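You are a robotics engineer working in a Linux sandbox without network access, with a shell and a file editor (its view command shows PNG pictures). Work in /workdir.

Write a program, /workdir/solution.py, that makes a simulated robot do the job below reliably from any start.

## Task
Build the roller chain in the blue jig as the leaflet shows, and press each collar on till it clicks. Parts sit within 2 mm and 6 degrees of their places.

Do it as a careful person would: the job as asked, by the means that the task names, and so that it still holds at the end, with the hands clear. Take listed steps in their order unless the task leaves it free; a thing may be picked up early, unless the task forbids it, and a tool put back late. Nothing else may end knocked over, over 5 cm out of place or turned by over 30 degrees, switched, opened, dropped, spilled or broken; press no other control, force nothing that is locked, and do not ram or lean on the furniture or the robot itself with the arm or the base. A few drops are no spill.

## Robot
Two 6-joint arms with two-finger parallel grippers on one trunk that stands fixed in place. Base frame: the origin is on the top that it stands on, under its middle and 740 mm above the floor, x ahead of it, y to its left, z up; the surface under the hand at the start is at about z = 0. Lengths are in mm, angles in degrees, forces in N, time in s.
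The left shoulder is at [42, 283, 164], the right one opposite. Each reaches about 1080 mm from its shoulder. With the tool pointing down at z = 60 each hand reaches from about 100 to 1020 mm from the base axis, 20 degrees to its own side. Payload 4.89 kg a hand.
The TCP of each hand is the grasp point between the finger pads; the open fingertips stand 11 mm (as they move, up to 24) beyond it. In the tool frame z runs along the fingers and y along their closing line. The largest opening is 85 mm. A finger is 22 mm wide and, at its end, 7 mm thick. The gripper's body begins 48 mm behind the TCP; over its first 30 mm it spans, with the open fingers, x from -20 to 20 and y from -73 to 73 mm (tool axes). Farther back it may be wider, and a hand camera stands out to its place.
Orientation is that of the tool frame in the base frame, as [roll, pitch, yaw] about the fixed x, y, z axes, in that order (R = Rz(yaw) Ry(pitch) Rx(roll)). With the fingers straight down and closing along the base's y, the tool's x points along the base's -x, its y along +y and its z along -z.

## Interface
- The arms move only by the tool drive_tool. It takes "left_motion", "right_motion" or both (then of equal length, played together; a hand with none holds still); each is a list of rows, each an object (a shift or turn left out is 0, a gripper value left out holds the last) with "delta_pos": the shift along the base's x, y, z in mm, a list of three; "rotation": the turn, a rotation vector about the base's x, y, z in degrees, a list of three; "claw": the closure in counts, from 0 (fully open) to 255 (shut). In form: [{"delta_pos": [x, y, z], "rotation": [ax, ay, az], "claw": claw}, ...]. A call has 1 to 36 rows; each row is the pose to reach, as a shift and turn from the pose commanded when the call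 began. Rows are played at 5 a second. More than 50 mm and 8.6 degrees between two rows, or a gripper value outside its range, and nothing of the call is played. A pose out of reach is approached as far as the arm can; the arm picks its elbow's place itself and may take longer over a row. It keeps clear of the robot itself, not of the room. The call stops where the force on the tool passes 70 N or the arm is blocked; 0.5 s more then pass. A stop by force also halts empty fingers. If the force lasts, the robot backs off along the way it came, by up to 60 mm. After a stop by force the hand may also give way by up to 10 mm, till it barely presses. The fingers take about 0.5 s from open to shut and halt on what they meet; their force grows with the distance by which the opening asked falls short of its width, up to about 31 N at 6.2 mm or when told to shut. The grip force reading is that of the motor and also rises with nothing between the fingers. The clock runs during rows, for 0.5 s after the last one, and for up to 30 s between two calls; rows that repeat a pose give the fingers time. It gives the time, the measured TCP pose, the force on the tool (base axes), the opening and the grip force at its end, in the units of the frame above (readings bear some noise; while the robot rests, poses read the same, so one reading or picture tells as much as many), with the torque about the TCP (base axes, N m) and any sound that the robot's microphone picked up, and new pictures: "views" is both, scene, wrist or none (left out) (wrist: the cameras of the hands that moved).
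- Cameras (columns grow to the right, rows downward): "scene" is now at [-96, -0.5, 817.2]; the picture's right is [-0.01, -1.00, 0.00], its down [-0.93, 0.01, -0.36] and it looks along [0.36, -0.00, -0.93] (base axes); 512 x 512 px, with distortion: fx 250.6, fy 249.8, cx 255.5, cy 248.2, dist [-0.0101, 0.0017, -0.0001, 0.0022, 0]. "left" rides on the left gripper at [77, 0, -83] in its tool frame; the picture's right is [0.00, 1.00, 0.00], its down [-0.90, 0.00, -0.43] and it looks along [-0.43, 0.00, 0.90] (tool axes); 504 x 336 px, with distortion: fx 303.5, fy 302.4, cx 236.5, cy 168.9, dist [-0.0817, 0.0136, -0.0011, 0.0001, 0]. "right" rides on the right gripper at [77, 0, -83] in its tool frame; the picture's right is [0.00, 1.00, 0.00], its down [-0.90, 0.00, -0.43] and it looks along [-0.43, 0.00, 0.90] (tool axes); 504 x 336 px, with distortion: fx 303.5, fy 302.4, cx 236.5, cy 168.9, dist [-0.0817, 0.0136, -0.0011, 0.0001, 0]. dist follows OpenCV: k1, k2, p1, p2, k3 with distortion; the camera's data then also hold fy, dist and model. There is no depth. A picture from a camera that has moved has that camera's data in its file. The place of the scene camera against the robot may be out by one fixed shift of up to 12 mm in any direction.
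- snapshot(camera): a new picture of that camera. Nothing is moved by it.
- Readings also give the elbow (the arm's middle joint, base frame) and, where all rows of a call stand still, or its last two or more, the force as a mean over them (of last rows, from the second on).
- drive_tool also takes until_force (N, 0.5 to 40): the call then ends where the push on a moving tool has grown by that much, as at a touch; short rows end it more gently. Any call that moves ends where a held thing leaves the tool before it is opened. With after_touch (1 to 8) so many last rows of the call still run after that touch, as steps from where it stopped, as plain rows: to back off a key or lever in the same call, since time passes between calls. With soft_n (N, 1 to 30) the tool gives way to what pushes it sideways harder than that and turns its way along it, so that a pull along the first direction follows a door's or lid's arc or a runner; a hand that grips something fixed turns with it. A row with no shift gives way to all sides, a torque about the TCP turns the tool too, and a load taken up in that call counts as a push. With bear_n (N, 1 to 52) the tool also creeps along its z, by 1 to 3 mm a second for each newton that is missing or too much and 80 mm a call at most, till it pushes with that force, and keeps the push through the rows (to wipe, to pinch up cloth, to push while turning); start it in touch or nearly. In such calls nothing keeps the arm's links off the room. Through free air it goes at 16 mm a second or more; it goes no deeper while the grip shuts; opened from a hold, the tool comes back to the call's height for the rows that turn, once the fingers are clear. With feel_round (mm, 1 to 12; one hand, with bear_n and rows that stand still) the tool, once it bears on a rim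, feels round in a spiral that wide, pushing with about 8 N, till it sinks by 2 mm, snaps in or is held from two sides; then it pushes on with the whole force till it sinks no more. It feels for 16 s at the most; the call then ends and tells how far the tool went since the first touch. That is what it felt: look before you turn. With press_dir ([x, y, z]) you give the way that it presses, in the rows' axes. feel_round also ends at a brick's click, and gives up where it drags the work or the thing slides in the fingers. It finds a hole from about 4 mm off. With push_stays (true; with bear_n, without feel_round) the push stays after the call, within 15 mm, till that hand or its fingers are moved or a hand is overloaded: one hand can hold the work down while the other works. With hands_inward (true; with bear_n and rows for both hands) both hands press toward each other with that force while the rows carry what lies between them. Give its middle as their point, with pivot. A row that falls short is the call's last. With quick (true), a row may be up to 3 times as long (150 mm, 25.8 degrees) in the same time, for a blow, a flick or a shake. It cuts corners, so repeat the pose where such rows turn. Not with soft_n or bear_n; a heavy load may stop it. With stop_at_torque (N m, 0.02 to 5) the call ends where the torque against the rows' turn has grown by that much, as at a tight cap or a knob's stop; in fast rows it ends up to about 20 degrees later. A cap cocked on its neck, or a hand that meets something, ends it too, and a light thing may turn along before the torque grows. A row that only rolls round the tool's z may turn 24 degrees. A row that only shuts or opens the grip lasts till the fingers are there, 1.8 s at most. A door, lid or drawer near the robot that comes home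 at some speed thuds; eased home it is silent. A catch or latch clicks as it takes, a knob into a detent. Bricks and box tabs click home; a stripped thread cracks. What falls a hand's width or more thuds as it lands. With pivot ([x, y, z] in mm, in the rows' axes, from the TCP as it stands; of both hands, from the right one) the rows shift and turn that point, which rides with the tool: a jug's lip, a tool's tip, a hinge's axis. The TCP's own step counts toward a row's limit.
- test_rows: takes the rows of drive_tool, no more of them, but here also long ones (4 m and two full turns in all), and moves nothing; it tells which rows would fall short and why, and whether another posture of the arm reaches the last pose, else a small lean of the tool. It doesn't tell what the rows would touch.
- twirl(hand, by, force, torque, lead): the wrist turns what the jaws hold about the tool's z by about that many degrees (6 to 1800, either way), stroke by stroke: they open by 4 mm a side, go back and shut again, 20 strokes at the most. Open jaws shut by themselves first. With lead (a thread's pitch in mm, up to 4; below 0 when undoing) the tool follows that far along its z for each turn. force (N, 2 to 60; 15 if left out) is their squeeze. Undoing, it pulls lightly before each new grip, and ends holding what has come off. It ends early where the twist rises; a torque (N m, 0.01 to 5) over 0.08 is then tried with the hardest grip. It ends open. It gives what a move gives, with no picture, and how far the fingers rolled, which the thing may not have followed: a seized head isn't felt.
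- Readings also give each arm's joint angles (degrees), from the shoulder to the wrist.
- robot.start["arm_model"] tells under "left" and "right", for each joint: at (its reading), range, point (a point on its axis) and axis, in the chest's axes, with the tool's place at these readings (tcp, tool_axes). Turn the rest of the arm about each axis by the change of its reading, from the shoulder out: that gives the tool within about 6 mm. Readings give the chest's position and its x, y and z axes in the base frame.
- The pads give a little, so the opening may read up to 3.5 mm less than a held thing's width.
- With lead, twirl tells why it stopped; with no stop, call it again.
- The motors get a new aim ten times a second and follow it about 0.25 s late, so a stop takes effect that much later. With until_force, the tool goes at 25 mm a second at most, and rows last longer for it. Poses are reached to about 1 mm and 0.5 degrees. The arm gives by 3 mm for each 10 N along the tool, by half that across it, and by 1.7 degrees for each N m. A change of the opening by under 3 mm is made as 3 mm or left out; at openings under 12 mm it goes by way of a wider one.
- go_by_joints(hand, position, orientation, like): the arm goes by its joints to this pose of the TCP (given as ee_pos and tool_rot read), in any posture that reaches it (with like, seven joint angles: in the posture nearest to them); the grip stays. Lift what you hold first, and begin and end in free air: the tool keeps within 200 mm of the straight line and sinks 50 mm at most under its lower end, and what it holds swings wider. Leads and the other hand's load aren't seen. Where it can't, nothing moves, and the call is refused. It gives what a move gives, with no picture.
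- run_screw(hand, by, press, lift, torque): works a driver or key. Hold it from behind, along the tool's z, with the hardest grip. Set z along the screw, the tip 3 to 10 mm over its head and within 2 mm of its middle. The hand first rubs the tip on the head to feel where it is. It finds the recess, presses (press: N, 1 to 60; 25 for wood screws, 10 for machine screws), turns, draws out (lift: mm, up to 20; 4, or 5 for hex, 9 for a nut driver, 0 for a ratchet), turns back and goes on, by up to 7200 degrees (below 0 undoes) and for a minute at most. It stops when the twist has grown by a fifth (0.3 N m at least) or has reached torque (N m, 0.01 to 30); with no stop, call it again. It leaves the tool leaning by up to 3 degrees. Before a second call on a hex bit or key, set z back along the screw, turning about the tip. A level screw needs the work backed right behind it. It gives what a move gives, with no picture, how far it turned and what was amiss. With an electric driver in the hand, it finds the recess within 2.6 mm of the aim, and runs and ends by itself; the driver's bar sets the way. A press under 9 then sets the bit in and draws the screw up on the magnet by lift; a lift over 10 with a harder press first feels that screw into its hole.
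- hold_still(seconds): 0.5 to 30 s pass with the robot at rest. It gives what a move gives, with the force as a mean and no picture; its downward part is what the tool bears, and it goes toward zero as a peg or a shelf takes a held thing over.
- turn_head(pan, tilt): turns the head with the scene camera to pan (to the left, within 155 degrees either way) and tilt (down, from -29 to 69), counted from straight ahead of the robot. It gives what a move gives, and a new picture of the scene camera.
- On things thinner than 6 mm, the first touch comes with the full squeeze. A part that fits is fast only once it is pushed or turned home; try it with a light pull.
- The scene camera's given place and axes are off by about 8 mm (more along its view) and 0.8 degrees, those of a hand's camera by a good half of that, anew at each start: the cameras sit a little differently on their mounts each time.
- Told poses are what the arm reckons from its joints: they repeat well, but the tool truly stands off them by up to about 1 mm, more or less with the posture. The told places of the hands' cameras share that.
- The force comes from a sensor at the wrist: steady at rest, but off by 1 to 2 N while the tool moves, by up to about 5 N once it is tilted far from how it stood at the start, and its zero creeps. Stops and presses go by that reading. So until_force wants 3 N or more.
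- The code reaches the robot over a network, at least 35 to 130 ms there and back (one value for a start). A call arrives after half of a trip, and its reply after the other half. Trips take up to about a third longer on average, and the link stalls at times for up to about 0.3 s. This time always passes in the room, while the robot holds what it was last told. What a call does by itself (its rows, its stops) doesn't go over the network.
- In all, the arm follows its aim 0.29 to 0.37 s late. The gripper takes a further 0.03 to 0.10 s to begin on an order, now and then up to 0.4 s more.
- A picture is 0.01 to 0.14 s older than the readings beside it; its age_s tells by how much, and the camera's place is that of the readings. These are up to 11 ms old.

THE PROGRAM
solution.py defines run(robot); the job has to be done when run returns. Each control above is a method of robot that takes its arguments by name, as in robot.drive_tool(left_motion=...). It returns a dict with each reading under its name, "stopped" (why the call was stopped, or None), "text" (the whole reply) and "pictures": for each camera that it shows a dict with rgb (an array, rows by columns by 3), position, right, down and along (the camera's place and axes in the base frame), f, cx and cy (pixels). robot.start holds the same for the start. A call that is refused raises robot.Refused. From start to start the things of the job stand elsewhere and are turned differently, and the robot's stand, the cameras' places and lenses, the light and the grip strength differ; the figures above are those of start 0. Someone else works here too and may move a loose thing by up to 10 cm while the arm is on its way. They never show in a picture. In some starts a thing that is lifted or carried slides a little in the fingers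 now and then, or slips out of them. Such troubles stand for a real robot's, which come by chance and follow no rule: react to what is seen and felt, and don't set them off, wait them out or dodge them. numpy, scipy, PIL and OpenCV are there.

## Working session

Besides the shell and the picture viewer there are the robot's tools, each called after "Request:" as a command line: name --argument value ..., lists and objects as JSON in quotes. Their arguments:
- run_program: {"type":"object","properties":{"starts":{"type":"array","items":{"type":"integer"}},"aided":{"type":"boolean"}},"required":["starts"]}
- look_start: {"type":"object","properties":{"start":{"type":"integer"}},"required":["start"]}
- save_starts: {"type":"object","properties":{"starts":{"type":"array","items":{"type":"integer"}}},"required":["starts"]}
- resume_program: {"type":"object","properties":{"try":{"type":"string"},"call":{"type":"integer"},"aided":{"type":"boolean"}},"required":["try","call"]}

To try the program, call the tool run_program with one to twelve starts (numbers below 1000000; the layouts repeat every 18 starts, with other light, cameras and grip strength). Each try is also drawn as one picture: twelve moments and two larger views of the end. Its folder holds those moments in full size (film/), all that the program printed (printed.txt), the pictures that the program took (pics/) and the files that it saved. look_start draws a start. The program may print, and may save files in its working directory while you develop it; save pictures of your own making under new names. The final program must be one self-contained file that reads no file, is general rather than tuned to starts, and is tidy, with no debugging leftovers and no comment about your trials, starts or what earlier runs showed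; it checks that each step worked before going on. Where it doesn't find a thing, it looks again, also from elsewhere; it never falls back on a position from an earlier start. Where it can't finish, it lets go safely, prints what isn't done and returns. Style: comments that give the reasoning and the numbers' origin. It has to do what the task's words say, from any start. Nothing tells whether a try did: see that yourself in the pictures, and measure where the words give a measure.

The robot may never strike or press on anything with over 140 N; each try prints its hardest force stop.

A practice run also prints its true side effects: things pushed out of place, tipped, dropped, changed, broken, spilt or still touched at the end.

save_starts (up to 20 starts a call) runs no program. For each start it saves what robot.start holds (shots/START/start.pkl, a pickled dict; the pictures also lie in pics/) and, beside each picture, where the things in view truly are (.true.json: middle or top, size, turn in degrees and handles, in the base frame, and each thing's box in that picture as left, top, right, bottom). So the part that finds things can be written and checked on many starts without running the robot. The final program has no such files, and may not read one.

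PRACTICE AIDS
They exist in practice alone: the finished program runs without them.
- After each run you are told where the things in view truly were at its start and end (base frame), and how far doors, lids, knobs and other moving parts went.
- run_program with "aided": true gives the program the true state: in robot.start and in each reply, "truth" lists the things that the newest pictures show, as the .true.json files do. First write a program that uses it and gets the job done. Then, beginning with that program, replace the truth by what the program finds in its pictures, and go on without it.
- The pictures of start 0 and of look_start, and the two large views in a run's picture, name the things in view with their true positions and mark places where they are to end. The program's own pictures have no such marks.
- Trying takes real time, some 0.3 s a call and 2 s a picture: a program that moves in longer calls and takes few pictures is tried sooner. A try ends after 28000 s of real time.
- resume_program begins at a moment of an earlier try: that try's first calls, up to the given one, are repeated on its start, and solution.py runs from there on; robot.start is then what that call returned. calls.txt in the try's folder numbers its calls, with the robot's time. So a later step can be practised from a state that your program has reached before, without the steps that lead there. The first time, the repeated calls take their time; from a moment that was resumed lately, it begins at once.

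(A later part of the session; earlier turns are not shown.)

```bash
cd /workdir; cat src/c_picture.py src/d_find.py
```

```text
# ---------------------------------------------------------------------------------------------
# Pictures, and fitting outlines to their edges
# ---------------------------------------------------------------------------------------------

# Where a hand camera is told to sit in the tool frame, and its right, down and along there.
CAMERA_PLACE = np.array([77.0, 0.0, -83.0])
CAMERA_AXES = np.array([[0.0, 1.0, 0.0], [-0.9026, 0.0, -0.4305], [-0.4305, 0.0, 0.9026]])


class Camera:
    """What the calibration learns of a camera: its mounting error and its colour cast."""

    def __init__(self):
        self.shift, self.rotation, self.cast = np.zeros(3), np.eye(3), np.zeros(2)

    def set_error(self, error):
        self.shift, self.rotation = np.array(error[:3]), turn(error[3:], 1.0)


class Picture:
    def __init__(self, data, camera, tool=None, opening=85.0):
        """tool is the (place, axes) of the hand that carries the camera, if one does."""
        self.data, self.camera, self.tool, self.opening = data, camera, tool, opening
        self.told_axes = np.array([data["right"], data["down"], data["along"]], float)
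        self.smooth = cv2.GaussianBlur(data["rgb"].astype(np.float32), (0, 0), 0.6)

    @property
    def eye(self):
        return self.data["position"] + self.camera.shift @ self.told_axes

    @property
    def axes(self):
        return self.camera.rotation @ self.told_axes

    def foreseen(self, tool, opening):
        """The same hand camera at another (place, axes) of its hand, to tell what it would show."""
        view = copy(self)
        view.data = {**self.data, "position": tool[0] + tool[1] @ CAMERA_PLACE}
        view.told_axes, view.tool, view.opening = CAMERA_AXES @ tool[1].T, tool, opening
        return view

    def pixels(self, points):
        """Projects points with OpenCV's lens model; those far outside the view get -1000."""
        local = (points - self.eye) @ self.axes.T
        depth = np.maximum(local[..., 2], 1e-3)
        x, y = local[..., 0] / depth, local[..., 1] / depth
        k1, k2, p1, p2, k3 = self.data["dist"]
        r2 = x * x + y * y
        radial = 1 + r2 * (k1 + r2 * (k2 + r2 * k3))
        column = self.data["f"] * (x * radial + 2 * p1 * x * y + p2 * (r2 + 2 * x * x)) + self.data["cx"]
        row = self.data["fy"] * (y * radial + p1 * (r2 + 2 * y * y) + 2 * p2 * x * y) + self.data["cy"]
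        return np.where(r2[..., None] < 4, np.stack([column, row], -1), -1000.0)

    def shows(self, points, border=3):
        """Whether points are inside the picture and not behind the hand's own fingers."""
        pixels = self.pixels(points)
        rows, columns = self.smooth.shape[:2]
        shown = ((pixels >= border) & (pixels < (columns - border, rows - border))).all(-1)
        if self.tool is not None:
            place, axes = self.tool
            eye, rays = (self.eye - place) @ axes, (points - self.eye) @ axes + 1e-9
            for half, y0, y1, z0, z1 in finger_boxes(self.opening):
                for side in (1, -1):
                    a = ((-half, side * y0, z0) - eye) / rays
                    b = ((half, side * y1, z1) - eye) / rays
                    enters, leaves = np.minimum(a, b).max(-1), np.maximum(a, b).min(-1)
                    shown &= (enters > leaves) | (enters > 0.99)
        return shown

    def sample(self, image, pixels, mode=cv2.INTER_LINEAR):
        return cv2.remap(image, pixels.astype(np.float32), None, mode, borderMode=cv2.BORDER_REPLICATE)

    def at(self, image, points):
        return self.sample(image, self.pixels(points)[None])[0]

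    @cached_property
    def chroma(self):
        """Log ratios red/green and blue/green, which don't depend on how bright the light is."""
        logs = np.log(self.smooth + 6)
        return np.stack([logs[..., 0] - logs[..., 1], logs[..., 2] - logs[..., 1]], -1)

    @cached_property
    def mat_brightness(self):
        return float(np.average(self.smooth[..., 1], weights=self.colour("mat") + 1e-6))

    def colour(self, name):
        """How much each pixel, from 0 to 1, has that colour.

        Measured chromas: mat (-0.66, -0.2), up to (-0.35, -0.15) in glare; jig (-0.35, 0.31);
        steel and white things (0, -0.05); wood (0.23, -0.39); brass (0.2, -0.75); fence (0.5, -0.1).
        """
        red, blue = np.moveaxis(self.chroma - self.camera.cast.astype(np.float32), -1, 0)
        if name == "mat":
            return ramp(red, -0.2, -0.32) * ramp(blue, 0.06, -0.02) * ramp(blue, -0.55, -0.4)
        if name == "blue":
            return ramp(blue, 0.08, 0.2) * ramp(red, -0.05, -0.15)
        if name == "grey":
            return ramp(red, -0.42, -0.14) * ramp(red, 0.2, 0.1) * ramp(blue, 0.2, 0.1) * ramp(blue, -0.32, -0.2)
        if name == "brass":
            # Where it glints, the red and green channels clip and the blue ratio shrinks.
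            glint = ramp(self.smooth[..., 0], 225, 250)
            return ramp(blue - 0.3 * glint, -0.42, -0.6) * ramp(red, -0.2, -0.02) * ramp(self.smooth[..., 0], 28, 48)
        if name == "wood":
            return ramp(red, 0.08, 0.16) * ramp(blue, -0.18, -0.28) * ramp(blue, -0.65, -0.55)
        return ramp(red, 0.22, 0.32) * ramp(blue, -0.28, -0.2)

    def patches(self, name):
        """A colour as a picture whose edges can be fitted."""
        return cv2.GaussianBlur(100 * self.colour(name), (0, 0), 0.8)

    def edges(self, outline, reach, image=None):
        """Looks across an outline, up to reach pixels, for the strongest change of colour.

        Gives the edge pixels, the outline's normals there and the edges' strengths (0 if unseen).
        """
        image = self.smooth if image is None else image
        pixels = self.pixels(outline[:, 0])
        along = self.pixels(outline[:, 0] + 0.1 * outline[:, 1]) - pixels
        along /= np.linalg.norm(along, axis=1, keepdims=True) + 1e-9
        normals = along[:, ::-1] * (1, -1)
        steps = np.arange(-reach - 0.5, reach + 0.51, 0.25)
        line = pixels[:, None] + normals[:, None] * steps[None, :, None]
        profile = sum(self.sample(image, line + k * along[:, None], cv2.INTER_CUBIC) for k in (-0.7, 0, 0.7)) / 3
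        slope = np.linalg.norm(np.atleast_3d(profile[:, 4:] - profile[:, :-4]), axis=2)
        before, here, after, steps = slope[:, :-2], slope[:, 1:-1], slope[:, 2:], steps[3:-3]
        peaks = np.where((here >= before) & (here > after), here, 0)
        best = np.arange(len(outline)), np.argmax(peaks * np.exp(-0.7 * (steps / reach) ** 2), axis=1)
        curve = np.minimum(before[best] - 2 * here[best] + after[best], -1e-6)
        offsets = steps[best[1]] + 0.25 * np.clip(0.5 * (before[best] - after[best]) / curve, -1, 1)
        return pixels + normals * offsets[:, None], normals, peaks[best] * self.shows(outline[:, 0])

    def support(self, outline, image=None):
        """The share of an outline's shown points that have an edge within a pixel; 1.5 for blurred patches."""
        found, _, strength = self.edges(outline, 2.5 if image is None else 3.5, image)
        miss = np.linalg.norm(found - self.pixels(outline[:, 0]), axis=1) / (1 if image is None else 1.5)
        shown = self.shows(outline[:, 0]).sum()
        return float((ramp(strength, 3, 9) * ramp(miss, 1.4, 0.7)).sum() / max(shown, len(outline) / 2))


def fit(pictures, outline_of, start, spread, reaches, images=None):
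    """Moves the parameters of outline_of(parameters) until it lies on the pictures' edges.

    spread says how far each parameter may be expected to stray from its start. Edges are sought
    anew in each round, with shorter reach; the Cauchy loss disregards those of other things.
    """
    start = np.array(start, float)
    values = start.copy()
    for reach in reaches:
        outline = outline_of(values)
        found = [picture.edges(outline, reach, image)
                 for picture, image in zip(pictures, images or [None] * len(pictures))]
        weights = [ramp(strength, 3, 12) for _, _, strength in found]
        scale = max(0.4, reach / 5)
        for _ in range(4):
            def misses(trial):
                points = outline_of(trial)[:, 0]
                return np.concatenate([((picture.pixels(points) - pixels) * normals).sum(1)
                                       for picture, (pixels, normals, _) in zip(pictures, found)])
            miss = misses(values)
            slopes = np.stack([(misses(values + 0.01 * step) - miss) / 0.01 for step in np.eye(len(values))], 1)
            weight = np.concatenate(weights) / (scale ** 2 + miss ** 2)
            prior = 1 / np.square(spread)
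            values -= np.linalg.solve(slopes.T @ (slopes * weight[:, None]) + np.diag(prior),
                                      slopes.T @ (weight * miss) + prior * (values - start))
    outline_of(values)
    return values


def fit_part(pictures, part, spread, reaches=(3, 2, 1.5), axes=np.eye(3)):
    """The part where the pictures show it; spread is for its shift and its turn along axes."""
    def trial(values):
        return part.moved(axes @ values[:3], axes @ values[3:])

    def outline_of(values):
        moved = trial(values)
        return placed(outline, moved.origin, moved.axes)

    def hues(picture):
        """A round side shows stripes of light that are stronger than its edges, but all of one hue."""
        patches = picture.patches("brass" if part.kind == "collar" else "grey")
        return patches if part.kind in ROUND else np.dstack([picture.smooth, patches])

    images = [hues(picture) if part.lying else None for picture in pictures]
    outline = seen_outline(pictures[-1], part)
    found = trial(fit(pictures, outline_of, np.zeros(6), np.maximum(spread, 1e-3), reaches, images))
    found.score = min(picture.support(placed(seen_outline(picture, found), found.origin, found.axes), image)
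                      for picture, image in zip(pictures, images))
    return found


def seen_outline(picture, part):
    """The edges to look for, in the part's frame: those of its top face, unless it lies on its side."""
    eye = (picture.eye - part.origin) @ part.axes
    if part.kind == "pin":
        return pin_outline(eye, part.lying)
    if not part.lying:
        return OUTLINE[part.kind]
    # The faces now stand upright and mirror the mat, which leaves the near half of the curved side.
    contour, height, thick = CONTOUR[part.kind], HEIGHT[part.kind], HEIGHT["plate"]
    near = contour[(np.cross(contour[:, 1], UP) * (eye - contour[:, 0])).sum(1) > 0.1 * np.linalg.norm(eye)]
    across = contour[:, 0] @ np.cross(UP, eye)
    ends = [segment(end, end + height * UP, 6) for end in contour[[across.argmin(), across.argmax()], 0]]
    window = [raised(near[abs(near[:, 0, 0]) < 14], z) for z in (thick, height - thick) if part.kind == "link"]
    return np.concatenate([near, raised(near, height), *ends, *window])


def pin_outline(eye, lying):
    """A lying pin shows its silhouette, a standing one its tip and what the shank leaves of its head."""
    def shadow(points):
        rays = points - eye
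        return (rays @ null_space(eye[None]) * (eye @ eye) / (rays @ eye)[:, None]).astype(np.float32)

    hulls = [piece[cv2.convexHull(shadow(piece), returnPoints=False)[:, 0]] for piece in PIECES["pin"]]
    outline = OUTLINE["pin"]
    if lying:
        outline = np.concatenate([segment(a, b, math.ceil(np.linalg.norm(b - a) / 2))
                                  for hull in hulls for a, b in zip(hull, np.roll(hull, 1, axis=0))])
    depths = np.array([[cv2.pointPolygonTest(flat, point, True) for point in shadow(outline[:, 0]).tolist()]
                       for flat in map(shadow, hulls)])
    return outline[depths.max(0) < 0.3 if lying else (outline[:, 0, 2] > HEAD_TOP) | (depths[1] < -0.6)]


# ---------------------------------------------------------------------------------------------
# Finding the jig and the parts
# ---------------------------------------------------------------------------------------------

def grid_points(xs, ys, z):
    x, y = np.meshgrid(xs, ys, indexing="ij")
    return np.stack([x, y, np.full_like(x, z)], -1)


def disc(radius):
    return cv2.getStructuringElement(cv2.MORPH_ELLIPSE, (2 * radius + 1, 2 * radius + 1))


def find_jig(picture, low, high):
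    """The middle and axes of the longest blue bar between two corners, or None."""
    points = grid_points(np.arange(low[0], high[0], 2.0), np.arange(low[1], high[1], 2.0), JIG_TOP)
    blue = (picture.sample(picture.colour("blue"), picture.pixels(points)) > 0.5) & picture.shows(points)
    labels, count = ndimage.label(ndimage.binary_closing(blue, iterations=3))
    best, least = None, 0.35
    for label in 1 + np.argsort(np.bincount(labels.ravel(), minlength=2)[1:])[::-1][:min(count, 8)]:
        middle, sides, angle = cv2.minAreaRect(points[labels == label][:, :2].astype(np.float32))
        # A side face adds up to 10 mm to the width, hence the looser measure across.
        wrong = abs(max(sides) / (2 * JIG_HALF[0]) - 1) + 0.4 * abs(min(sides) / (2 * JIG_HALF[1]) - 1)
        if wrong < least:
            yaw = wrap(angle + (90 if sides[1] > sides[0] else 0) - 90, 180) + 90
            best, least = (np.array([*middle, 0.0]), turn(UP, yaw)), wrong
    return best


def calibrate(pictures, jig):
    """Fits the camera's mounting error and the jig's place to pictures of the jig from one hand.

    Gives the jig as this arm reckons it, and how well the worst picture agrees.
    """
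    camera = pictures[0].camera

    def jig_at(values):
        return np.array([values[0], values[1], 0.0]), turn(UP, values[2])

    def outline_of(outline):
        def trial(values):
            camera.set_error(values[3:])
            return placed(outline, *jig_at(values))
        return trial

    # The told camera places can be 30 pixels out, so first match the blue patch alone.
    spread = np.array([10, 10, 2, 5, 5, 5, 0.5, 0.5, 0.5])
    values = np.r_[jig[0][:2], bearing(jig[1][:, 0]), np.zeros(6)]
    patches = [picture.patches("blue") for picture in pictures]
    values = fit(pictures, outline_of(JIG_RIM), values, spread, (45, 30, 20, 12, 8), patches)
    values = fit(pictures, outline_of(JIG_RIM), values, spread, (8, 5))
    whole = np.concatenate([JIG_RIM, JIG_MARKS])
    values = fit(pictures, outline_of(whole), values, spread, (4, 3, 2, 2))
    face = placed(np.concatenate([segment((-140, y, JIG_TOP), (140, y, JIG_TOP), 30) for y in (-18, 18)]),
                  *jig_at(values))[:, 0]
    seen = np.concatenate([picture.at(picture.chroma, face)[picture.shows(face)] for picture in pictures])
    camera.cast = np.median(seen, axis=0) - (-0.35, 0.31)
    rim = placed(JIG_RIM, *jig_at(values))
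    return jig_at(values), min(picture.support(rim[picture.shows(rim[:, 0])]) for picture in pictures)


def align(scene, jig):
    """Corrects the scene camera's told place, which puts things up to 25 mm out, by the known jig."""
    def rim(values):
        scene.camera.set_error(values)
        return placed(JIG_RIM, *jig)

    fit([scene], rim, np.zeros(6), (7, 7, 9, 0.6, 0.6, 0.6), (12, 8, 5, 3, 2), [scene.patches("blue")])


class Plan:
    """A picture laid out flat on the bench, to be searched for round edges and faces.

    A level plane at another height shows as this plan scaled about the point under the camera.
    """

    def __init__(self, picture):
        self.picture, self.eye = picture, picture.eye
        self.step = self.eye[2] / 380  # a little finer than the pixels
        centre = self.eye - picture.axes[2] * self.eye[2] / picture.axes[2, 2]
        offsets = np.arange(-430, 430) * self.step
        self.points = grid_points(centre[0] + offsets, centre[1] + offsets, 0.0)
        self.pixels = picture.pixels(self.points)
        coarse = picture.shows(self.points[2::4, 2::4]).astype(np.uint8)
        self.shown = cv2.erode(cv2.resize(coarse, self.pixels.shape[:2], interpolation=cv2.INTER_NEAREST),
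                               np.ones((7, 7), np.uint8)).astype(np.float32)
        flat = cv2.GaussianBlur(picture.sample(np.log(picture.smooth + 20), self.pixels), (0, 0), 0.7)
        down, across = np.gradient(flat, axis=(0, 1))
        xx, yy, xy = (down * down).sum(2), (across * across).sum(2), (down * across).sum(2)
        # An edge's direction as a doubled angle, so that light on dark counts like dark on light.
        weight = self.shown / (xx + yy + 0.05 ** 2)
        self.direction = ((xx - yy) * weight, 2 * xy * weight)

    def colour(self, name):
        return self.picture.sample(self.picture.colour(name), self.pixels) * self.shown

    def scale(self, z):
        return self.eye[2] / (self.eye[2] - z)

    def lifted(self, image, z):
        """An image of the plan, moved so that each cell tells of the point at height z over it."""
        scale = self.scale(z)
        under = (self.eye[:2] - self.points[0, 0, :2]) / self.step
        matrix = np.array([[scale, 0, under[1] * (1 - scale)], [0, scale, under[0] * (1 - scale)]])
        return cv2.warpAffine(image, matrix, image.shape, flags=cv2.INTER_LINEAR | cv2.WARP_INVERSE_MAP)

    def offsets(self, z, radius):
        size = self.step / self.scale(z)
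        half = int(radius / size) + 3
        return *(np.mgrid[-half:half + 1, -half:half + 1] * size), size

    def ring(self, z, radius):
        """How much of a circle at that height is lined with edges."""
        x, y, size = self.offsets(z, radius)
        r2 = x * x + y * y + 1e-9
        weight = np.exp(-0.5 * ((np.sqrt(r2) - radius) / (0.7 * size)) ** 2)
        weight /= weight.sum()
        kernels = ((x * x - y * y) / r2 * weight, 2 * x * y / r2 * weight)
        return self.lifted(sum(cv2.filter2D(field, -1, kernel) for field, kernel in zip(self.direction, kernels)), z)

    def face(self, image, z, inner, outer):
        """The mean of an image over a flat ring at that height."""
        x, y, size = self.offsets(z, outer)
        r = np.hypot(x, y)
        kernel = ramp(r, outer + size / 2, outer - size / 2) * ramp(r + size * (inner == 0), inner - size / 2, inner + size / 2)
        return self.lifted(cv2.filter2D(image, -1, kernel / kernel.sum()), z)

    def bar(self, image, z, length, width, yaw):
        """By how much an image is greater within a level bar than beside it and beyond its ends."""
        x, y, _ = self.offsets(z, length / 2 + 9)
        along, across = (abs(x * way[0] + y * way[1]) for way in (heading(yaw), heading(yaw + 90)))
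        along, across = along - length / 2, across - width / 2
        zones = ((along < -3) & (across < -1.5), (along < -7) & (abs(across - 4.5) < 1.5), (abs(along - 6) < 2) & (across < 0))
        kernel = sum(sign * zone / zone.sum() for sign, zone in zip((1, -1, -1), zones))
        return self.lifted(cv2.filter2D(image, -1, kernel), z)

    def peaks(self, score, least, apart, most=16):
        """The places, best first, where score is the greatest of its surroundings."""
        size = 2 * int(apart / self.step) + 1
        cells = np.argwhere((score >= least) & (score == cv2.dilate(score, np.ones((size, size), np.uint8))))
        cells = sorted(map(tuple, cells), key=lambda cell: -score[cell])[:most]
        return [(self.points[cell].copy(), float(score[cell])) for cell in cells]


# Spreads of fits: a part slides over its floor, turns on it too, or may lean on something.
SLIDING, TURNING, LEANING = (3, 3, 0, 0, 0, 0), (3, 3, 0, 0, 0, 5), (3, 3, 6, 10, 10, 5)


def find_pins(plan, floor, ground):
    """Standing pins: a steel rim on ground of that colour and a small steel disc straight over it."""
    grey, rim, top = plan.colour("grey"), floor + HEAD_TOP, floor + HEIGHT["pin"]
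    head = plan.ring(rim, HEAD_RADIUS).clip(0) * plan.face(grey, rim, 4.5, 6.5)
    tip = plan.ring(top, TIP_RADIUS).clip(0) * plan.face(grey, top, 0, 1.8)
    on_ground = ramp(plan.face(plan.colour(ground), floor, 9.5, 13), 0.1, 0.3)
    pins = []
    for place, score in plan.peaks(np.sqrt(abs(head * (tip + 0.1))) * on_ground, 0.22, 12):
        pin = fit_part([plan.picture], resting("pin", place + floor * UP), SLIDING, (2, 1.5))
        pins.append(replace(pin, score=pin.score * min(1.0, score / 0.45)))
    return pins


def find_lying(plan, kind, length, width, z, known):
    """Pins or links on their sides: grey bars that aren't known parts. A pin's head may be at either end."""
    grey, yaws = plan.colour("grey"), np.arange(0, 180, 15)
    if kind == "link":
        # Close the window, 12 mm wide, between its two plates.
        grey = cv2.morphologyEx(grey, cv2.MORPH_CLOSE, disc(round(9 / plan.step)))
    scores = np.array([plan.bar(grey, z, length, width, yaw) for yaw in yaws])
    parts = []
    for place, _ in plan.peaks(cv2.GaussianBlur(scores.max(0), (0, 0), 1.0), 0.5, 25, 5):
        row, column = np.round((place - plan.points[0, 0])[:2] / plan.step).astype(int)
        yaw = yaws[scores[:, row, column].argmax()]
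        guesses = [resting(kind, place, yaw + turned, True) for turned in ((90, -90) if kind == "pin" else (-5, 0, 5))]
        if not any(other.score > 0.85 and in_line(plan.picture, guesses[0], other) for other in known):
            fits = [fit_part([plan.picture], guess, TURNING, (5, 3, 2, 1.5)) for guess in guesses]
            parts.append(max(fits, key=lambda part: part.score))
    # Half hidden, too many things look like a bar.
    return [part for part in parts if plan.picture.shows(part.body, border=8).all()]


def find_plates(plan, top):
    """Outer plates and roller links: two steel eyes a pitch apart, with steel between them."""
    picture, grey = plan.picture, plan.colour("grey")
    eye = (plan.ring(top, HOLE_RADIUS) + plan.ring(top, EYE_RADIUS)).clip(0) * plan.face(grey, top, 6, 10.5) ** 2
    eyes = [place + top * UP for place, _ in plan.peaks(eye, 0.4, 10, 30)]
    parts = []
    for a, b in combinations(eyes, 2):
        face = np.linspace(a, b, 13)[2:-2]
        if abs(gap(a, b) - PITCH) > 4.5 or picture.at(picture.colour("grey"), face).mean() < 0.7:
            continue
        # Plates are 1.6 to 3 times as bright as the mat and yellowish, links 0.8 to 1.9 times and bluish.
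        red, blue = np.median(picture.at(picture.chroma, face), axis=0) - picture.camera.cast
        brightness = np.median(picture.at(picture.smooth, face)[:, 1]) / picture.mat_brightness
        beside = np.concatenate([face + 19 * heading(bearing(b - a) + side) for side in (90, -90)])
        on_rest = picture.at(picture.colour("wood"), beside).mean() > 0.25
        kind = "plate" if brightness + 5 * (red - blue) + 0.5 * on_rest > 1.95 else "link"
        if top < HEIGHT[kind]:
            continue
        part = fit_part([picture], resting(kind, (a + b) / 2 - HEIGHT[kind] * UP, bearing(b - a)), TURNING)
        leaning = part if part.score > 0.8 else fit_part([picture], part, LEANING, (4, 3, 2, 1.5))
        parts.append(leaning if leaning.lean > 5 else part)
    return parts


def find_brass(plan):
    """Rough places of collars, whichever way they lie: small patches of brass."""
    brass, z = plan.colour("brass"), 13.0
    score = plan.face(brass, z, 0, 8.5) - plan.face(brass + 0.5 * plan.colour("wood"), z, 13, 17)
    return [Part("collar", place + (z - HEIGHT["collar"]) * UP, np.eye(3), min(1.0, value / 0.5))
            for place, value in plan.peaks(score, 0.25, 14)]


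def find_parts(plan):
    parts = [*find_pins(plan, 0.0, "mat"), *find_pins(plan, JIG_TOP, "blue"), *find_brass(plan),
             *find_plates(plan, HEIGHT["plate"]), *find_plates(plan, HEIGHT["link"]),
             *find_plates(plan, HEIGHT["link"] + JIG_TOP)]
    return [*parts, *find_lying(plan, "pin", HEIGHT["pin"], 2 * SHANK_RADIUS, 6.0, parts),
            *find_lying(plan, "link", LENGTH, HEIGHT["link"], 14.0, parts)]


def measure(pictures, part, floors):
    """The part as two close looks from different heights show it, on whichever floor they agree on."""
    def trials(yaw, lying, spread):
        for floor in floors:
            trial = resting(kind, np.r_[part.middle[:2], floor], yaw, lying)
            trial = trial.moved((sight * (trial.middle[2] - part.middle[2]) / sight[2]) * (1, 1, 0))
            yield fit_part(pictures, trial, spread, (6, 4, 3, 2, 1.5))

    kind, sight, yaw = part.kind, part.middle - pictures[-1].eye, bearing(part.axes[:, 0])
    best = max(trials(yaw, part.lying, SLIDING if kind in ROUND and not part.lying else TURNING), key=lambda trial: trial.score)
    others = []
    if best.score < 0.8 and kind == "collar":
        others = [trial for yaw in range(0, 180, 20) for trial in trials(yaw, True, (3, 3, 0, 0, 0, 10))]
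    elif best.score < 0.8 and kind != "pin":
        others = [fit_part(pictures, start, LEANING, (8, 6, 4, 3, 2, 1.5)) for start in (part, best)]
    return max([best, *others], key=lambda trial: trial.score)


def in_line(picture, part, other):
    """Whether the picture shows the two at one spot, as one part taken for two heights would be."""
    if part.kind != other.kind and (part.kind in ROUND or other.kind in ROUND):
        return False
    a, b = ((each.middle if part.lying or other.lying else each.top) - picture.eye for each in (part, other))
    return np.linalg.norm(np.cross(a, b)) < 11 * np.linalg.norm(a)
```

```bash
cd /workdir; cat src/f_bench.py src/g_motion.py
```

```text
# ---------------------------------------------------------------------------------------------
# The bench: what stands on it, and how much room that leaves
# ---------------------------------------------------------------------------------------------

class Leaflet:
    """An A3 sheet that stands like a tent, given by the middle of its front edge and its yaw."""
    HALF, LENGTH, DEPTH, LEAN = 210.0, 297.0, 200.0, 63.0
    SLOPE = turn((0, 1, 0), -LEAN)[:, 0]

    def __init__(self, values):
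        self.first = self.values = np.array(values, float)

    @classmethod
    def outline(cls, values, inset=0.0):
        """Its front edge and the lower part of its sides, which have the mat behind them."""
        a, b = (cls.SLOPE * inset + (0, side * (cls.HALF - inset), 0) for side in (1, -1))
        edges = [segment(a, b, 20), segment(a, a + 170 * cls.SLOPE, 10), segment(b, b + 170 * cls.SLOPE, 10)]
        return placed(np.concatenate(edges), np.array([values[0], values[1], 0.0]), turn(UP, values[2]))

    @classmethod
    def find_all(cls, scene, nearest):
        """Tries all places beyond x = nearest for a frame that is white within and not without."""
        white = cv2.GaussianBlur(scene.colour("grey"), (0, 0), 1.5)
        places = grid_points(np.arange(nearest, 640, 10.0), np.arange(-560, 760, 12.0), 0.0).reshape(-1, 3)
        yaws = np.arange(-24, 25, 4.0)
        scores = np.array([sum(sign * scene.sample(white, scene.pixels(
            places[:, None] + cls.outline((0, 0, yaw), 14 * sign)[:, 0])).mean(1) for sign in (1, -1)) for yaw in yaws])
        leaflets = []
        while scores.max() > 0.4:
            yaw, k = np.unravel_index(scores.argmax(), scores.shape)
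            leaflets.append(cls(fit([scene], cls.outline, (*places[k, :2], yaws[yaw]), (10, 10, 3), (4, 3, 2), [100 * white])))
            scores[:, abs(places[:, 1] - places[k, 1]) < 1.8 * cls.HALF] = 0
        return leaflets

    def refine(self, pictures):
        """The scene camera may be 20 mm out; the calibrated hand cameras know better."""
        images = [picture.patches("mat") for picture in pictures]
        self.values = fit(pictures, self.outline, self.first, (10, 10, 2), (22, 14, 8, 4, 3), images)

    def distance(self, points):
        local = (points - (*self.values[:2], 0)) @ turn(UP, self.values[2])
        deep, across, z = local[..., 0], local[..., 1], local[..., 2]
        front = z * self.SLOPE[0] - deep * self.SLOPE[2]
        outside = np.maximum(np.maximum(front, z - self.LENGTH * self.SLOPE[2]), deep - self.DEPTH)
        return np.hypot(np.maximum(outside, 0), np.maximum(abs(across) - self.HALF, 0))


class Bench:
    CELL = 2.0
    SURE = 0.75  # parts score 0.8 or more, their look-alikes 0.7 at the most

    def __init__(self, scene, jig):
        self.jig, self.loose, self.built, self.overviews = jig, [], [], []
        self.leaflets = Leaflet.find_all(scene, jig[0][0] + 90)
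        # The mat ends at a wall on the right and at the back.
        wide = grid_points(np.arange(0, 1000, 8.0), np.arange(-1100, 400, 8.0), 0.0)
        mat = (scene.sample(scene.colour("mat"), scene.pixels(wide)) > 0.5) & scene.shows(wide)
        mat = wide[ndimage.binary_opening(mat, np.ones((5, 5)))]
        self.right_wall, self.back_wall = mat[:, 1].min(), mat[:, 0].max()
        self.points = grid_points(np.arange(-60, 660, self.CELL), np.arange(self.right_wall, jig[0][1] + 520, self.CELL), 0.0)
        self.bare, self.red = np.zeros((2, *self.points.shape[:2]), bool)

    def on_grid(self, plan, image):
        scale, corner = self.CELL / plan.step, (self.points[0, 0] - plan.points[0, 0]) / plan.step
        return cv2.warpAffine(image, np.array([[scale, 0, corner[1]], [0, scale, corner[0]]]), self.bare.shape[::-1],
                              flags=cv2.INTER_LINEAR | cv2.WARP_INVERSE_MAP) > 0.5

    def note(self, picture, close_to=None):
        """Takes in what a hand camera shows, and gives the cells that it saw and those that were bare.

        A cell is bare if mat shows behind its foot or behind the point 12 mm over it. From afar a
        cell may be hidden by anything, so only a close look can take the bareness away again.
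        """
        plan = Plan(picture)
        mat, red = plan.colour("mat"), plan.colour("red")
        seen = self.on_grid(plan, np.minimum(plan.shown, plan.lifted(plan.shown, BOARD_TOP)))
        if close_to is None:
            self.overviews = self.overviews[-11:] + [picture]
            for leaflet in self.leaflets:
                leaflet.refine(self.overviews)
        else:
            self.bare &= ~(seen & (np.linalg.norm(self.points[..., :2] - close_to[:2], axis=2) < 50))
        bare = self.on_grid(plan, np.maximum(mat, plan.lifted(mat, BOARD_TOP)))
        self.bare |= bare
        self.red |= self.on_grid(plan, np.minimum(red, plan.lifted(red, FENCE_TOP - 6)))
        self.note_parts(plan, close_to)
        return seen, bare

    def note_parts(self, plan, close_to):
        picture = plan.picture
        found = []
        for part in sorted(find_parts(plan), key=lambda part: -part.score):
            sight = np.linspace(picture.eye, part.middle, 60)
            printed = any(leaflet.distance(sight).min() < 4 for leaflet in self.leaflets)
            twice = any(in_line(picture, part, other) for other in found + self.built)
            post = part.kind == "pin" and gap(abs(part.into(*self.jig).middle), (POST_X, 0)) < 14
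            if part.score >= self.SURE and not (printed or twice or post):
                found.append(part)
        for old in self.loose:
            spots = old.middle + (old.body - old.middle) * 0.7
            gone = picture.shows(spots).all() and picture.at(picture.colour("mat"), spots).mean() > 0.85
            gone |= close_to is not None and gap(old.middle, close_to) < 25
            if not gone and not any(in_line(picture, new, old) for new in found):
                found.append(old)
        self.loose = found

    def count(self, kind):
        return sum(part.kind == kind for part in self.loose + self.built)

    def in_the_way(self, part):
        """Whether the fingers, which reach 31 mm to either side of the chain, could meet the part."""
        x, y, _ = abs(part.into(*self.jig).body).T
        return bool(((x < JIG_HALF[0]) & (y < 33)).any())

    def floors(self, part):
        """The heights at which a part that was seen there may rest."""
        x, y, _ = abs(part.into(*self.jig).middle)
        if x < JIG_HALF[0] + 10 and y < JIG_HALF[1] + 10:
            return {0.0, JIG_TOP, *(round(other.top[2], 1) for other in self.built if other.kind not in ROUND)}
        return {0.0, BOARD_TOP, REST_TOP, FENCE_TOP}

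    def room(self, hand, pose, others):
        """How many mm the arm keeps from walls, leaflets, the head's mount, itself and other balls."""
        balls = arm_balls(hand, pose)
        if balls is None:
            return -math.inf
        upper, lower, grip = balls
        moving = np.concatenate([upper[4:], lower, grip])
        x, y, radius = moving[:, 0], moving[:, 1], moving[:, 3]
        # The robot keeps 15 mm from itself, and 40 mm from the same arm's shoulder; the walls are known to 10 mm.
        itself = min(ball_gap(moving, others) - 15, ball_gap(grip, upper) - 40, ball_gap(grip[6:], lower[:12]) - 15)
        walls = min((y - radius).min() - self.right_wall, self.back_wall - (x + radius).max()) - 10
        low_things = (moving[:, 2] - radius)[:-len(GRIPPER)].min() - FENCE_TOP
        # The fingers' balls are 7 mm wider than the fingers.
        block = (np.linalg.norm(moving[:, :3] - moving[:, :3].clip(*BLOCK), axis=1) - radius).min() + 7
        leaflets = [(leaflet.distance(moving[:, :3]) - radius).min() for leaflet in self.leaflets]
        return min(itself, walls, low_things, block, *leaflets)


class Relief:
    """The heights of the low things round a place, in cells of 1 mm, for the fingers to keep off."""
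    HALF = 180
    UNKNOWN_TOP = 30.0  # over the rest, the board and the samples, and under the fingers' linkage

    def __init__(self, bench, centre, target=None):
        self.corner = centre[:2] - self.HALF
        # Things narrower than 40 mm are parts, which are drawn below from what is known of them.
        covered = (~bench.bare).astype(np.uint8)
        wide = covered & cv2.dilate(cv2.morphologyEx(covered, cv2.MORPH_OPEN, disc(10)), disc(4))
        fence = covered & cv2.dilate(bench.red.astype(np.uint8), disc(1))
        wide, fence = (cv2.warpAffine(
            mask, np.c_[np.eye(2), (self.corner - bench.points[0, 0, :2])[::-1]] / bench.CELL, (2 * self.HALF,) * 2,
            flags=cv2.INTER_NEAREST | cv2.WARP_INVERSE_MAP, borderMode=cv2.BORDER_REPLICATE) for mask in (wide, fence))
        # What the target stands or leans on is no higher than its lowest point, or is left to be felt.
        propped = target and (target.floor > 6 or 1 < target.lean < 50)
        standing = max(0.0, target.floor - 3 * (target.lean > 1)) if propped else self.UNKNOWN_TOP
        if target and not propped:
            wide[cv2.dilate(self.footprint(target.body).astype(np.uint8), disc(7)) > 0] = 0
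        self.height = np.maximum(wide * standing, fence * FENCE_TOP)
        origin, axes = bench.jig
        self.height[self.footprint(origin + (JIG_RIM[:, 0] * (1.025, 1.15, 1)) @ axes.T)] = 0
        solids = [origin + solid[:, 0] @ axes.T for solid in JIG_SOLIDS] + MOUNT_SOLIDS
        for points in solids + [part.body for part in bench.loose + bench.built if part is not target]:
            self.height = np.maximum(self.height, self.footprint(points) * round(points[:, 2].max(), 1))
        self.levels = np.unique(self.height)[1:]
        self.distance = np.array([cv2.distanceTransform((self.height < level).astype(np.uint8), cv2.DIST_L2, 5)
                                  for level in self.levels] + [np.full(self.height.shape, 999, np.float32)])

    def footprint(self, points):
        hull = cv2.convexHull(np.round(points[:, 1::-1] - self.corner[::-1]).astype(np.int32))
        return cv2.fillConvexPoly(np.zeros((2 * self.HALF,) * 2, np.uint8), hull, 1) > 0

    def cells(self, points):
        return tuple(np.clip(np.round(points[:, :2] - self.corner).astype(int), 0, 2 * self.HALF - 1).T)

    def hidden(self, part, eye):
        """The share of a part, and of a margin round it, that can't be seen from there."""
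        points = part.top + (part.body - part.middle)[::6] * (1.4, 1.4, 0)
        rays = np.linspace(points, points + 0.6 * (eye - points), 30).reshape(-1, 3)
        return float((self.height[self.cells(rays)] > rays[:, 2]).reshape(30, -1).any(0).mean())

    def room(self, pose, opening):
        """How many mm the gripper keeps, sideways, from everything that reaches up to it."""
        fingers, body = finger_points(opening), GRIPPER[GRIPPER[:, 2] < -50]
        points = pose[:3] + np.concatenate([fingers, body[:, :3]]) @ tool_axes(pose).T
        radius = np.r_[np.zeros(len(fingers)), body[:, 3]]
        lowest = points[:, 2] - radius
        if lowest[len(fingers):].min() < 12:
            return -math.inf
        return float((self.distance[(np.searchsorted(self.levels, lowest), *self.cells(points))] - radius).min())


# ---------------------------------------------------------------------------------------------
# Moving
# ---------------------------------------------------------------------------------------------

class Trouble(Exception):
    """A step went wrong in a way that looking again and trying again may mend."""


class Slipped(Trouble):
    pass


class GiveUp(Exception):
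    pass


COMFORT = 25.0  # room that is as good as any more
IDLE_SWING = 65.0
CLEAR_Z = 68.0  # pins in the jig reach up to 54.5 mm
HOVER_Z = 90.0  # of the TCP, so that the fingertips pass over them


def claw_for(opening):
    """From the openings that the gripper reads at these counts."""
    return round(float(np.interp(opening, (0, 8.5, 18.2, 25.3, 35, 52, 85), (255, 229, 200, 180, 150, 100, 0))))


def between(a, b, step):
    """Poses from just after a to b, within a row's limits of 50 mm and 8.6 degrees."""
    count = math.ceil(max(np.linalg.norm(b[:3] - a[:3]) / step, np.linalg.norm(b[3:] - a[3:]) / 7.8, 0.5))
    return list(np.linspace(a, b, count + 1)[1:])


class Arms:
    """One arm works at a time, while the other is parked."""

    def __init__(self, robot):
        self.robot, self.reply, self.bench, self.hand = robot, robot.start, None, "right"
        self.cameras = {hand: Camera() for hand in SIDE}
        self.aims = {hand: self.tool(hand) for hand in SIDE}
        self.holding, self.clicked = None, False
        self.idle = {hand: np.concatenate([*arm_balls(hand, parked(hand, IDLE_SWING)), HEAD_MOUNT]) for hand in SIDE}

    def tool(self, hand=None):
        """The measured place and axes of a hand."""
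        hand = hand or self.hand
        return (np.array(self.reply[f"{hand}_ee_pos"], float),
                Rotation.from_euler("xyz", self.reply[f"{hand}_tool_rot"], degrees=True).as_matrix())

    @property
    def pose(self):
        return unwound(self.hand, pose_of(*self.aims[self.hand]))

    @property
    def width(self):
        return self.reply[f"{self.hand}_width"]

    @property
    def picture(self):
        return Picture(self.reply["pictures"][self.hand], self.cameras[self.hand], self.tool(), self.width)

    def room(self, hand, pose):
        return self.bench.room(hand, pose, self.idle[OTHER[hand]])

    def play(self, poses, opening=None, look=False, touch=None):
        """Drives through poses; with touch, until the push has grown by that. Tells if it did."""
        hand = self.hand
        # The arm follows a third of a second late: repeat the last pose, for a sharp picture.
        poses = poses + [poses[-1]] * 2
        while poses:
            # Twenty rows turn by less than 180 degrees, so their rotation vectors don't wrap.
            count = 36 if touch else 20
            now, poses = poses[:count], poses[count:]
            place, axes = self.aims[hand]
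            rows = [{"delta_pos": (pose[:3] - place).tolist(),
                     "rotation": Rotation.from_matrix(tool_axes(pose) @ axes.T).as_rotvec(degrees=True).tolist(),
                     **({} if opening is None else {"claw": claw_for(opening)})} for pose in now]
            options = {"until_force": touch} if touch else {}
            try:
                self.reply = self.robot.drive_tool(**{f"{hand}_motion": rows}, **options,
                                                   views="wrist" if look and not poses else "none")
            except self.robot.Refused as refusal:
                self.aims[hand] = self.tool()
                raise Trouble(f"a move was refused ({refusal})") from refusal
            self.clicked |= any(word in line for line in self.reply["text"].splitlines() if line.startswith("heard")
                                for word in ("snap", "click"))
            stopped, short = self.reply["stopped"], "out of reach" in self.reply["text"]
            # Rows count from the commanded pose, which is known exactly unless the call was cut short.
            # The arm comes to rest within 0.5 mm of it, so a greater miss is an error in that reckoning.
            astray = not poses and np.linalg.norm(self.tool()[0] - now[-1][:3]) > 1.0
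            pushed = np.linalg.norm(self.reply[f"{hand}_wrist_force"]) > 3
            self.aims[hand] = self.tool() if stopped or short or (astray and not pushed) else (now[-1][:3], tool_axes(now[-1]))
            if self.holding and self.width < self.holding - 3:
                self.holding = None
                raise Slipped("the part slipped out of the fingers")
            if stopped and touch and "as much as was asked" in stopped:
                return True
            if stopped or short:
                raise Trouble(stopped or "a pose was out of reach")
        return False

    def go(self, *stops, step=45.0, **options):
        """Straight lines through the stops, with a pause at each so that no corner is cut."""
        poses, last = [], self.pose
        for stop in stops:
            poses += between(last, stop, step) + [stop]
            last = stop
        return self.play(poses[:-1], **options)

    def route(self, goal, lowest):
        """Stops on the shortest roomy way to goal that runs no lower than lowest."""
        hand, start, goal = self.hand, self.pose, unwound(self.hand, goal)
        up, over = (at_height(pose, max(pose[2], lowest)) for pose in (start, goal))
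        wish = min(COMFORT, self.room(hand, up), self.room(hand, over)) - 2

        @cache
        def penalty(a, b):
            room = min(self.room(hand, pose) for pose in between(stops[a], stops[b], 25))
            return 40 * max(0.0, wish - room) if room >= min(wish, 4) else math.inf

        stops = [up, over]
        if penalty(0, 1) > 0:
            places = product((-90, 0, 70, 140), range(-300, 301, 100), (min(up[2], over[2]), 300))
            detours = (unwound(hand, make_pose(self.bench.jig[0] + place, *end[3:])) for place in places for end in (up, over))
            stops += [pose for pose in detours if self.room(hand, pose) > wish]
        # A degree takes as long as 5 mm, a stop as 60 mm. Only the legs of the best way so far are checked.
        spots = np.array(stops) * (1, 1, 1, 5, 5)
        lengths = np.linalg.norm(spots[:, None] - spots, axis=2) + 60
        costs = lengths.copy()
        for _ in range(1500):
            before, chain = dijkstra(costs, indices=0, return_predecessors=True)[1], [1]
            if before[1] < 0:
                break
            while chain[0] != 0:
                chain.insert(0, before[chain[0]])
            leg = next((leg for leg in pairwise(chain) if costs[leg] < lengths[leg] + penalty(*leg)), None)
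            if leg is None:
                way = [start, *(stops[k] for k in chain), goal]
                return [b for a, b in pairwise(way) if not np.allclose(a, b, atol=0.5)] or [goal]
            costs[leg] += penalty(*leg)
        raise Trouble("there is no free way")

    def travel(self, goal, lowest=HOVER_Z, **options):
        self.go(*self.route(goal, lowest), step=35.0 if self.holding else 45.0, **options)

    def rise(self, z=HOVER_Z, **options):
        self.go(at_height(self.pose, max(self.pose[2], z)), **options)

    def swing(self, hand, to):
        """Turns a parked arm about its base."""
        self.hand = hand
        swings = np.linspace(SIDE[hand] * self.pose[3], to, 13)
        self.play([parked(hand, swing) for swing in swings[1:]])

    def wake(self):
        """Parks both hands, which start over the leaflets: straight up first."""
        for self.hand in SIDE:
            self.go(at_height(self.pose, max(self.pose[2], 420)), unwound(self.hand, parked(self.hand, 0)), opening=85)

    def use(self, hand):
        """Both arms can't be swung inward at once, so they change over by way of straight ahead."""
        if hand != self.hand:
            self.travel(parked(self.hand, 0))
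            self.swing(hand, 0)
            self.swing(OTHER[hand], IDLE_SWING)
            self.hand = hand

    def grip(self, width, narrowest):
        """Shuts the fingers on something that should be so wide; the pads give by up to 3.5 mm."""
        self.play([self.pose] * 2, opening=0)
        if not narrowest - 3.5 < self.width < width + 2.5:
            raise Trouble(f"the fingers closed to {self.width:.0f} mm, not {width:.0f}")
        self.holding = self.width

    def release(self, opening):
        self.holding = None
        self.play([self.pose] * 2, opening=opening)
```

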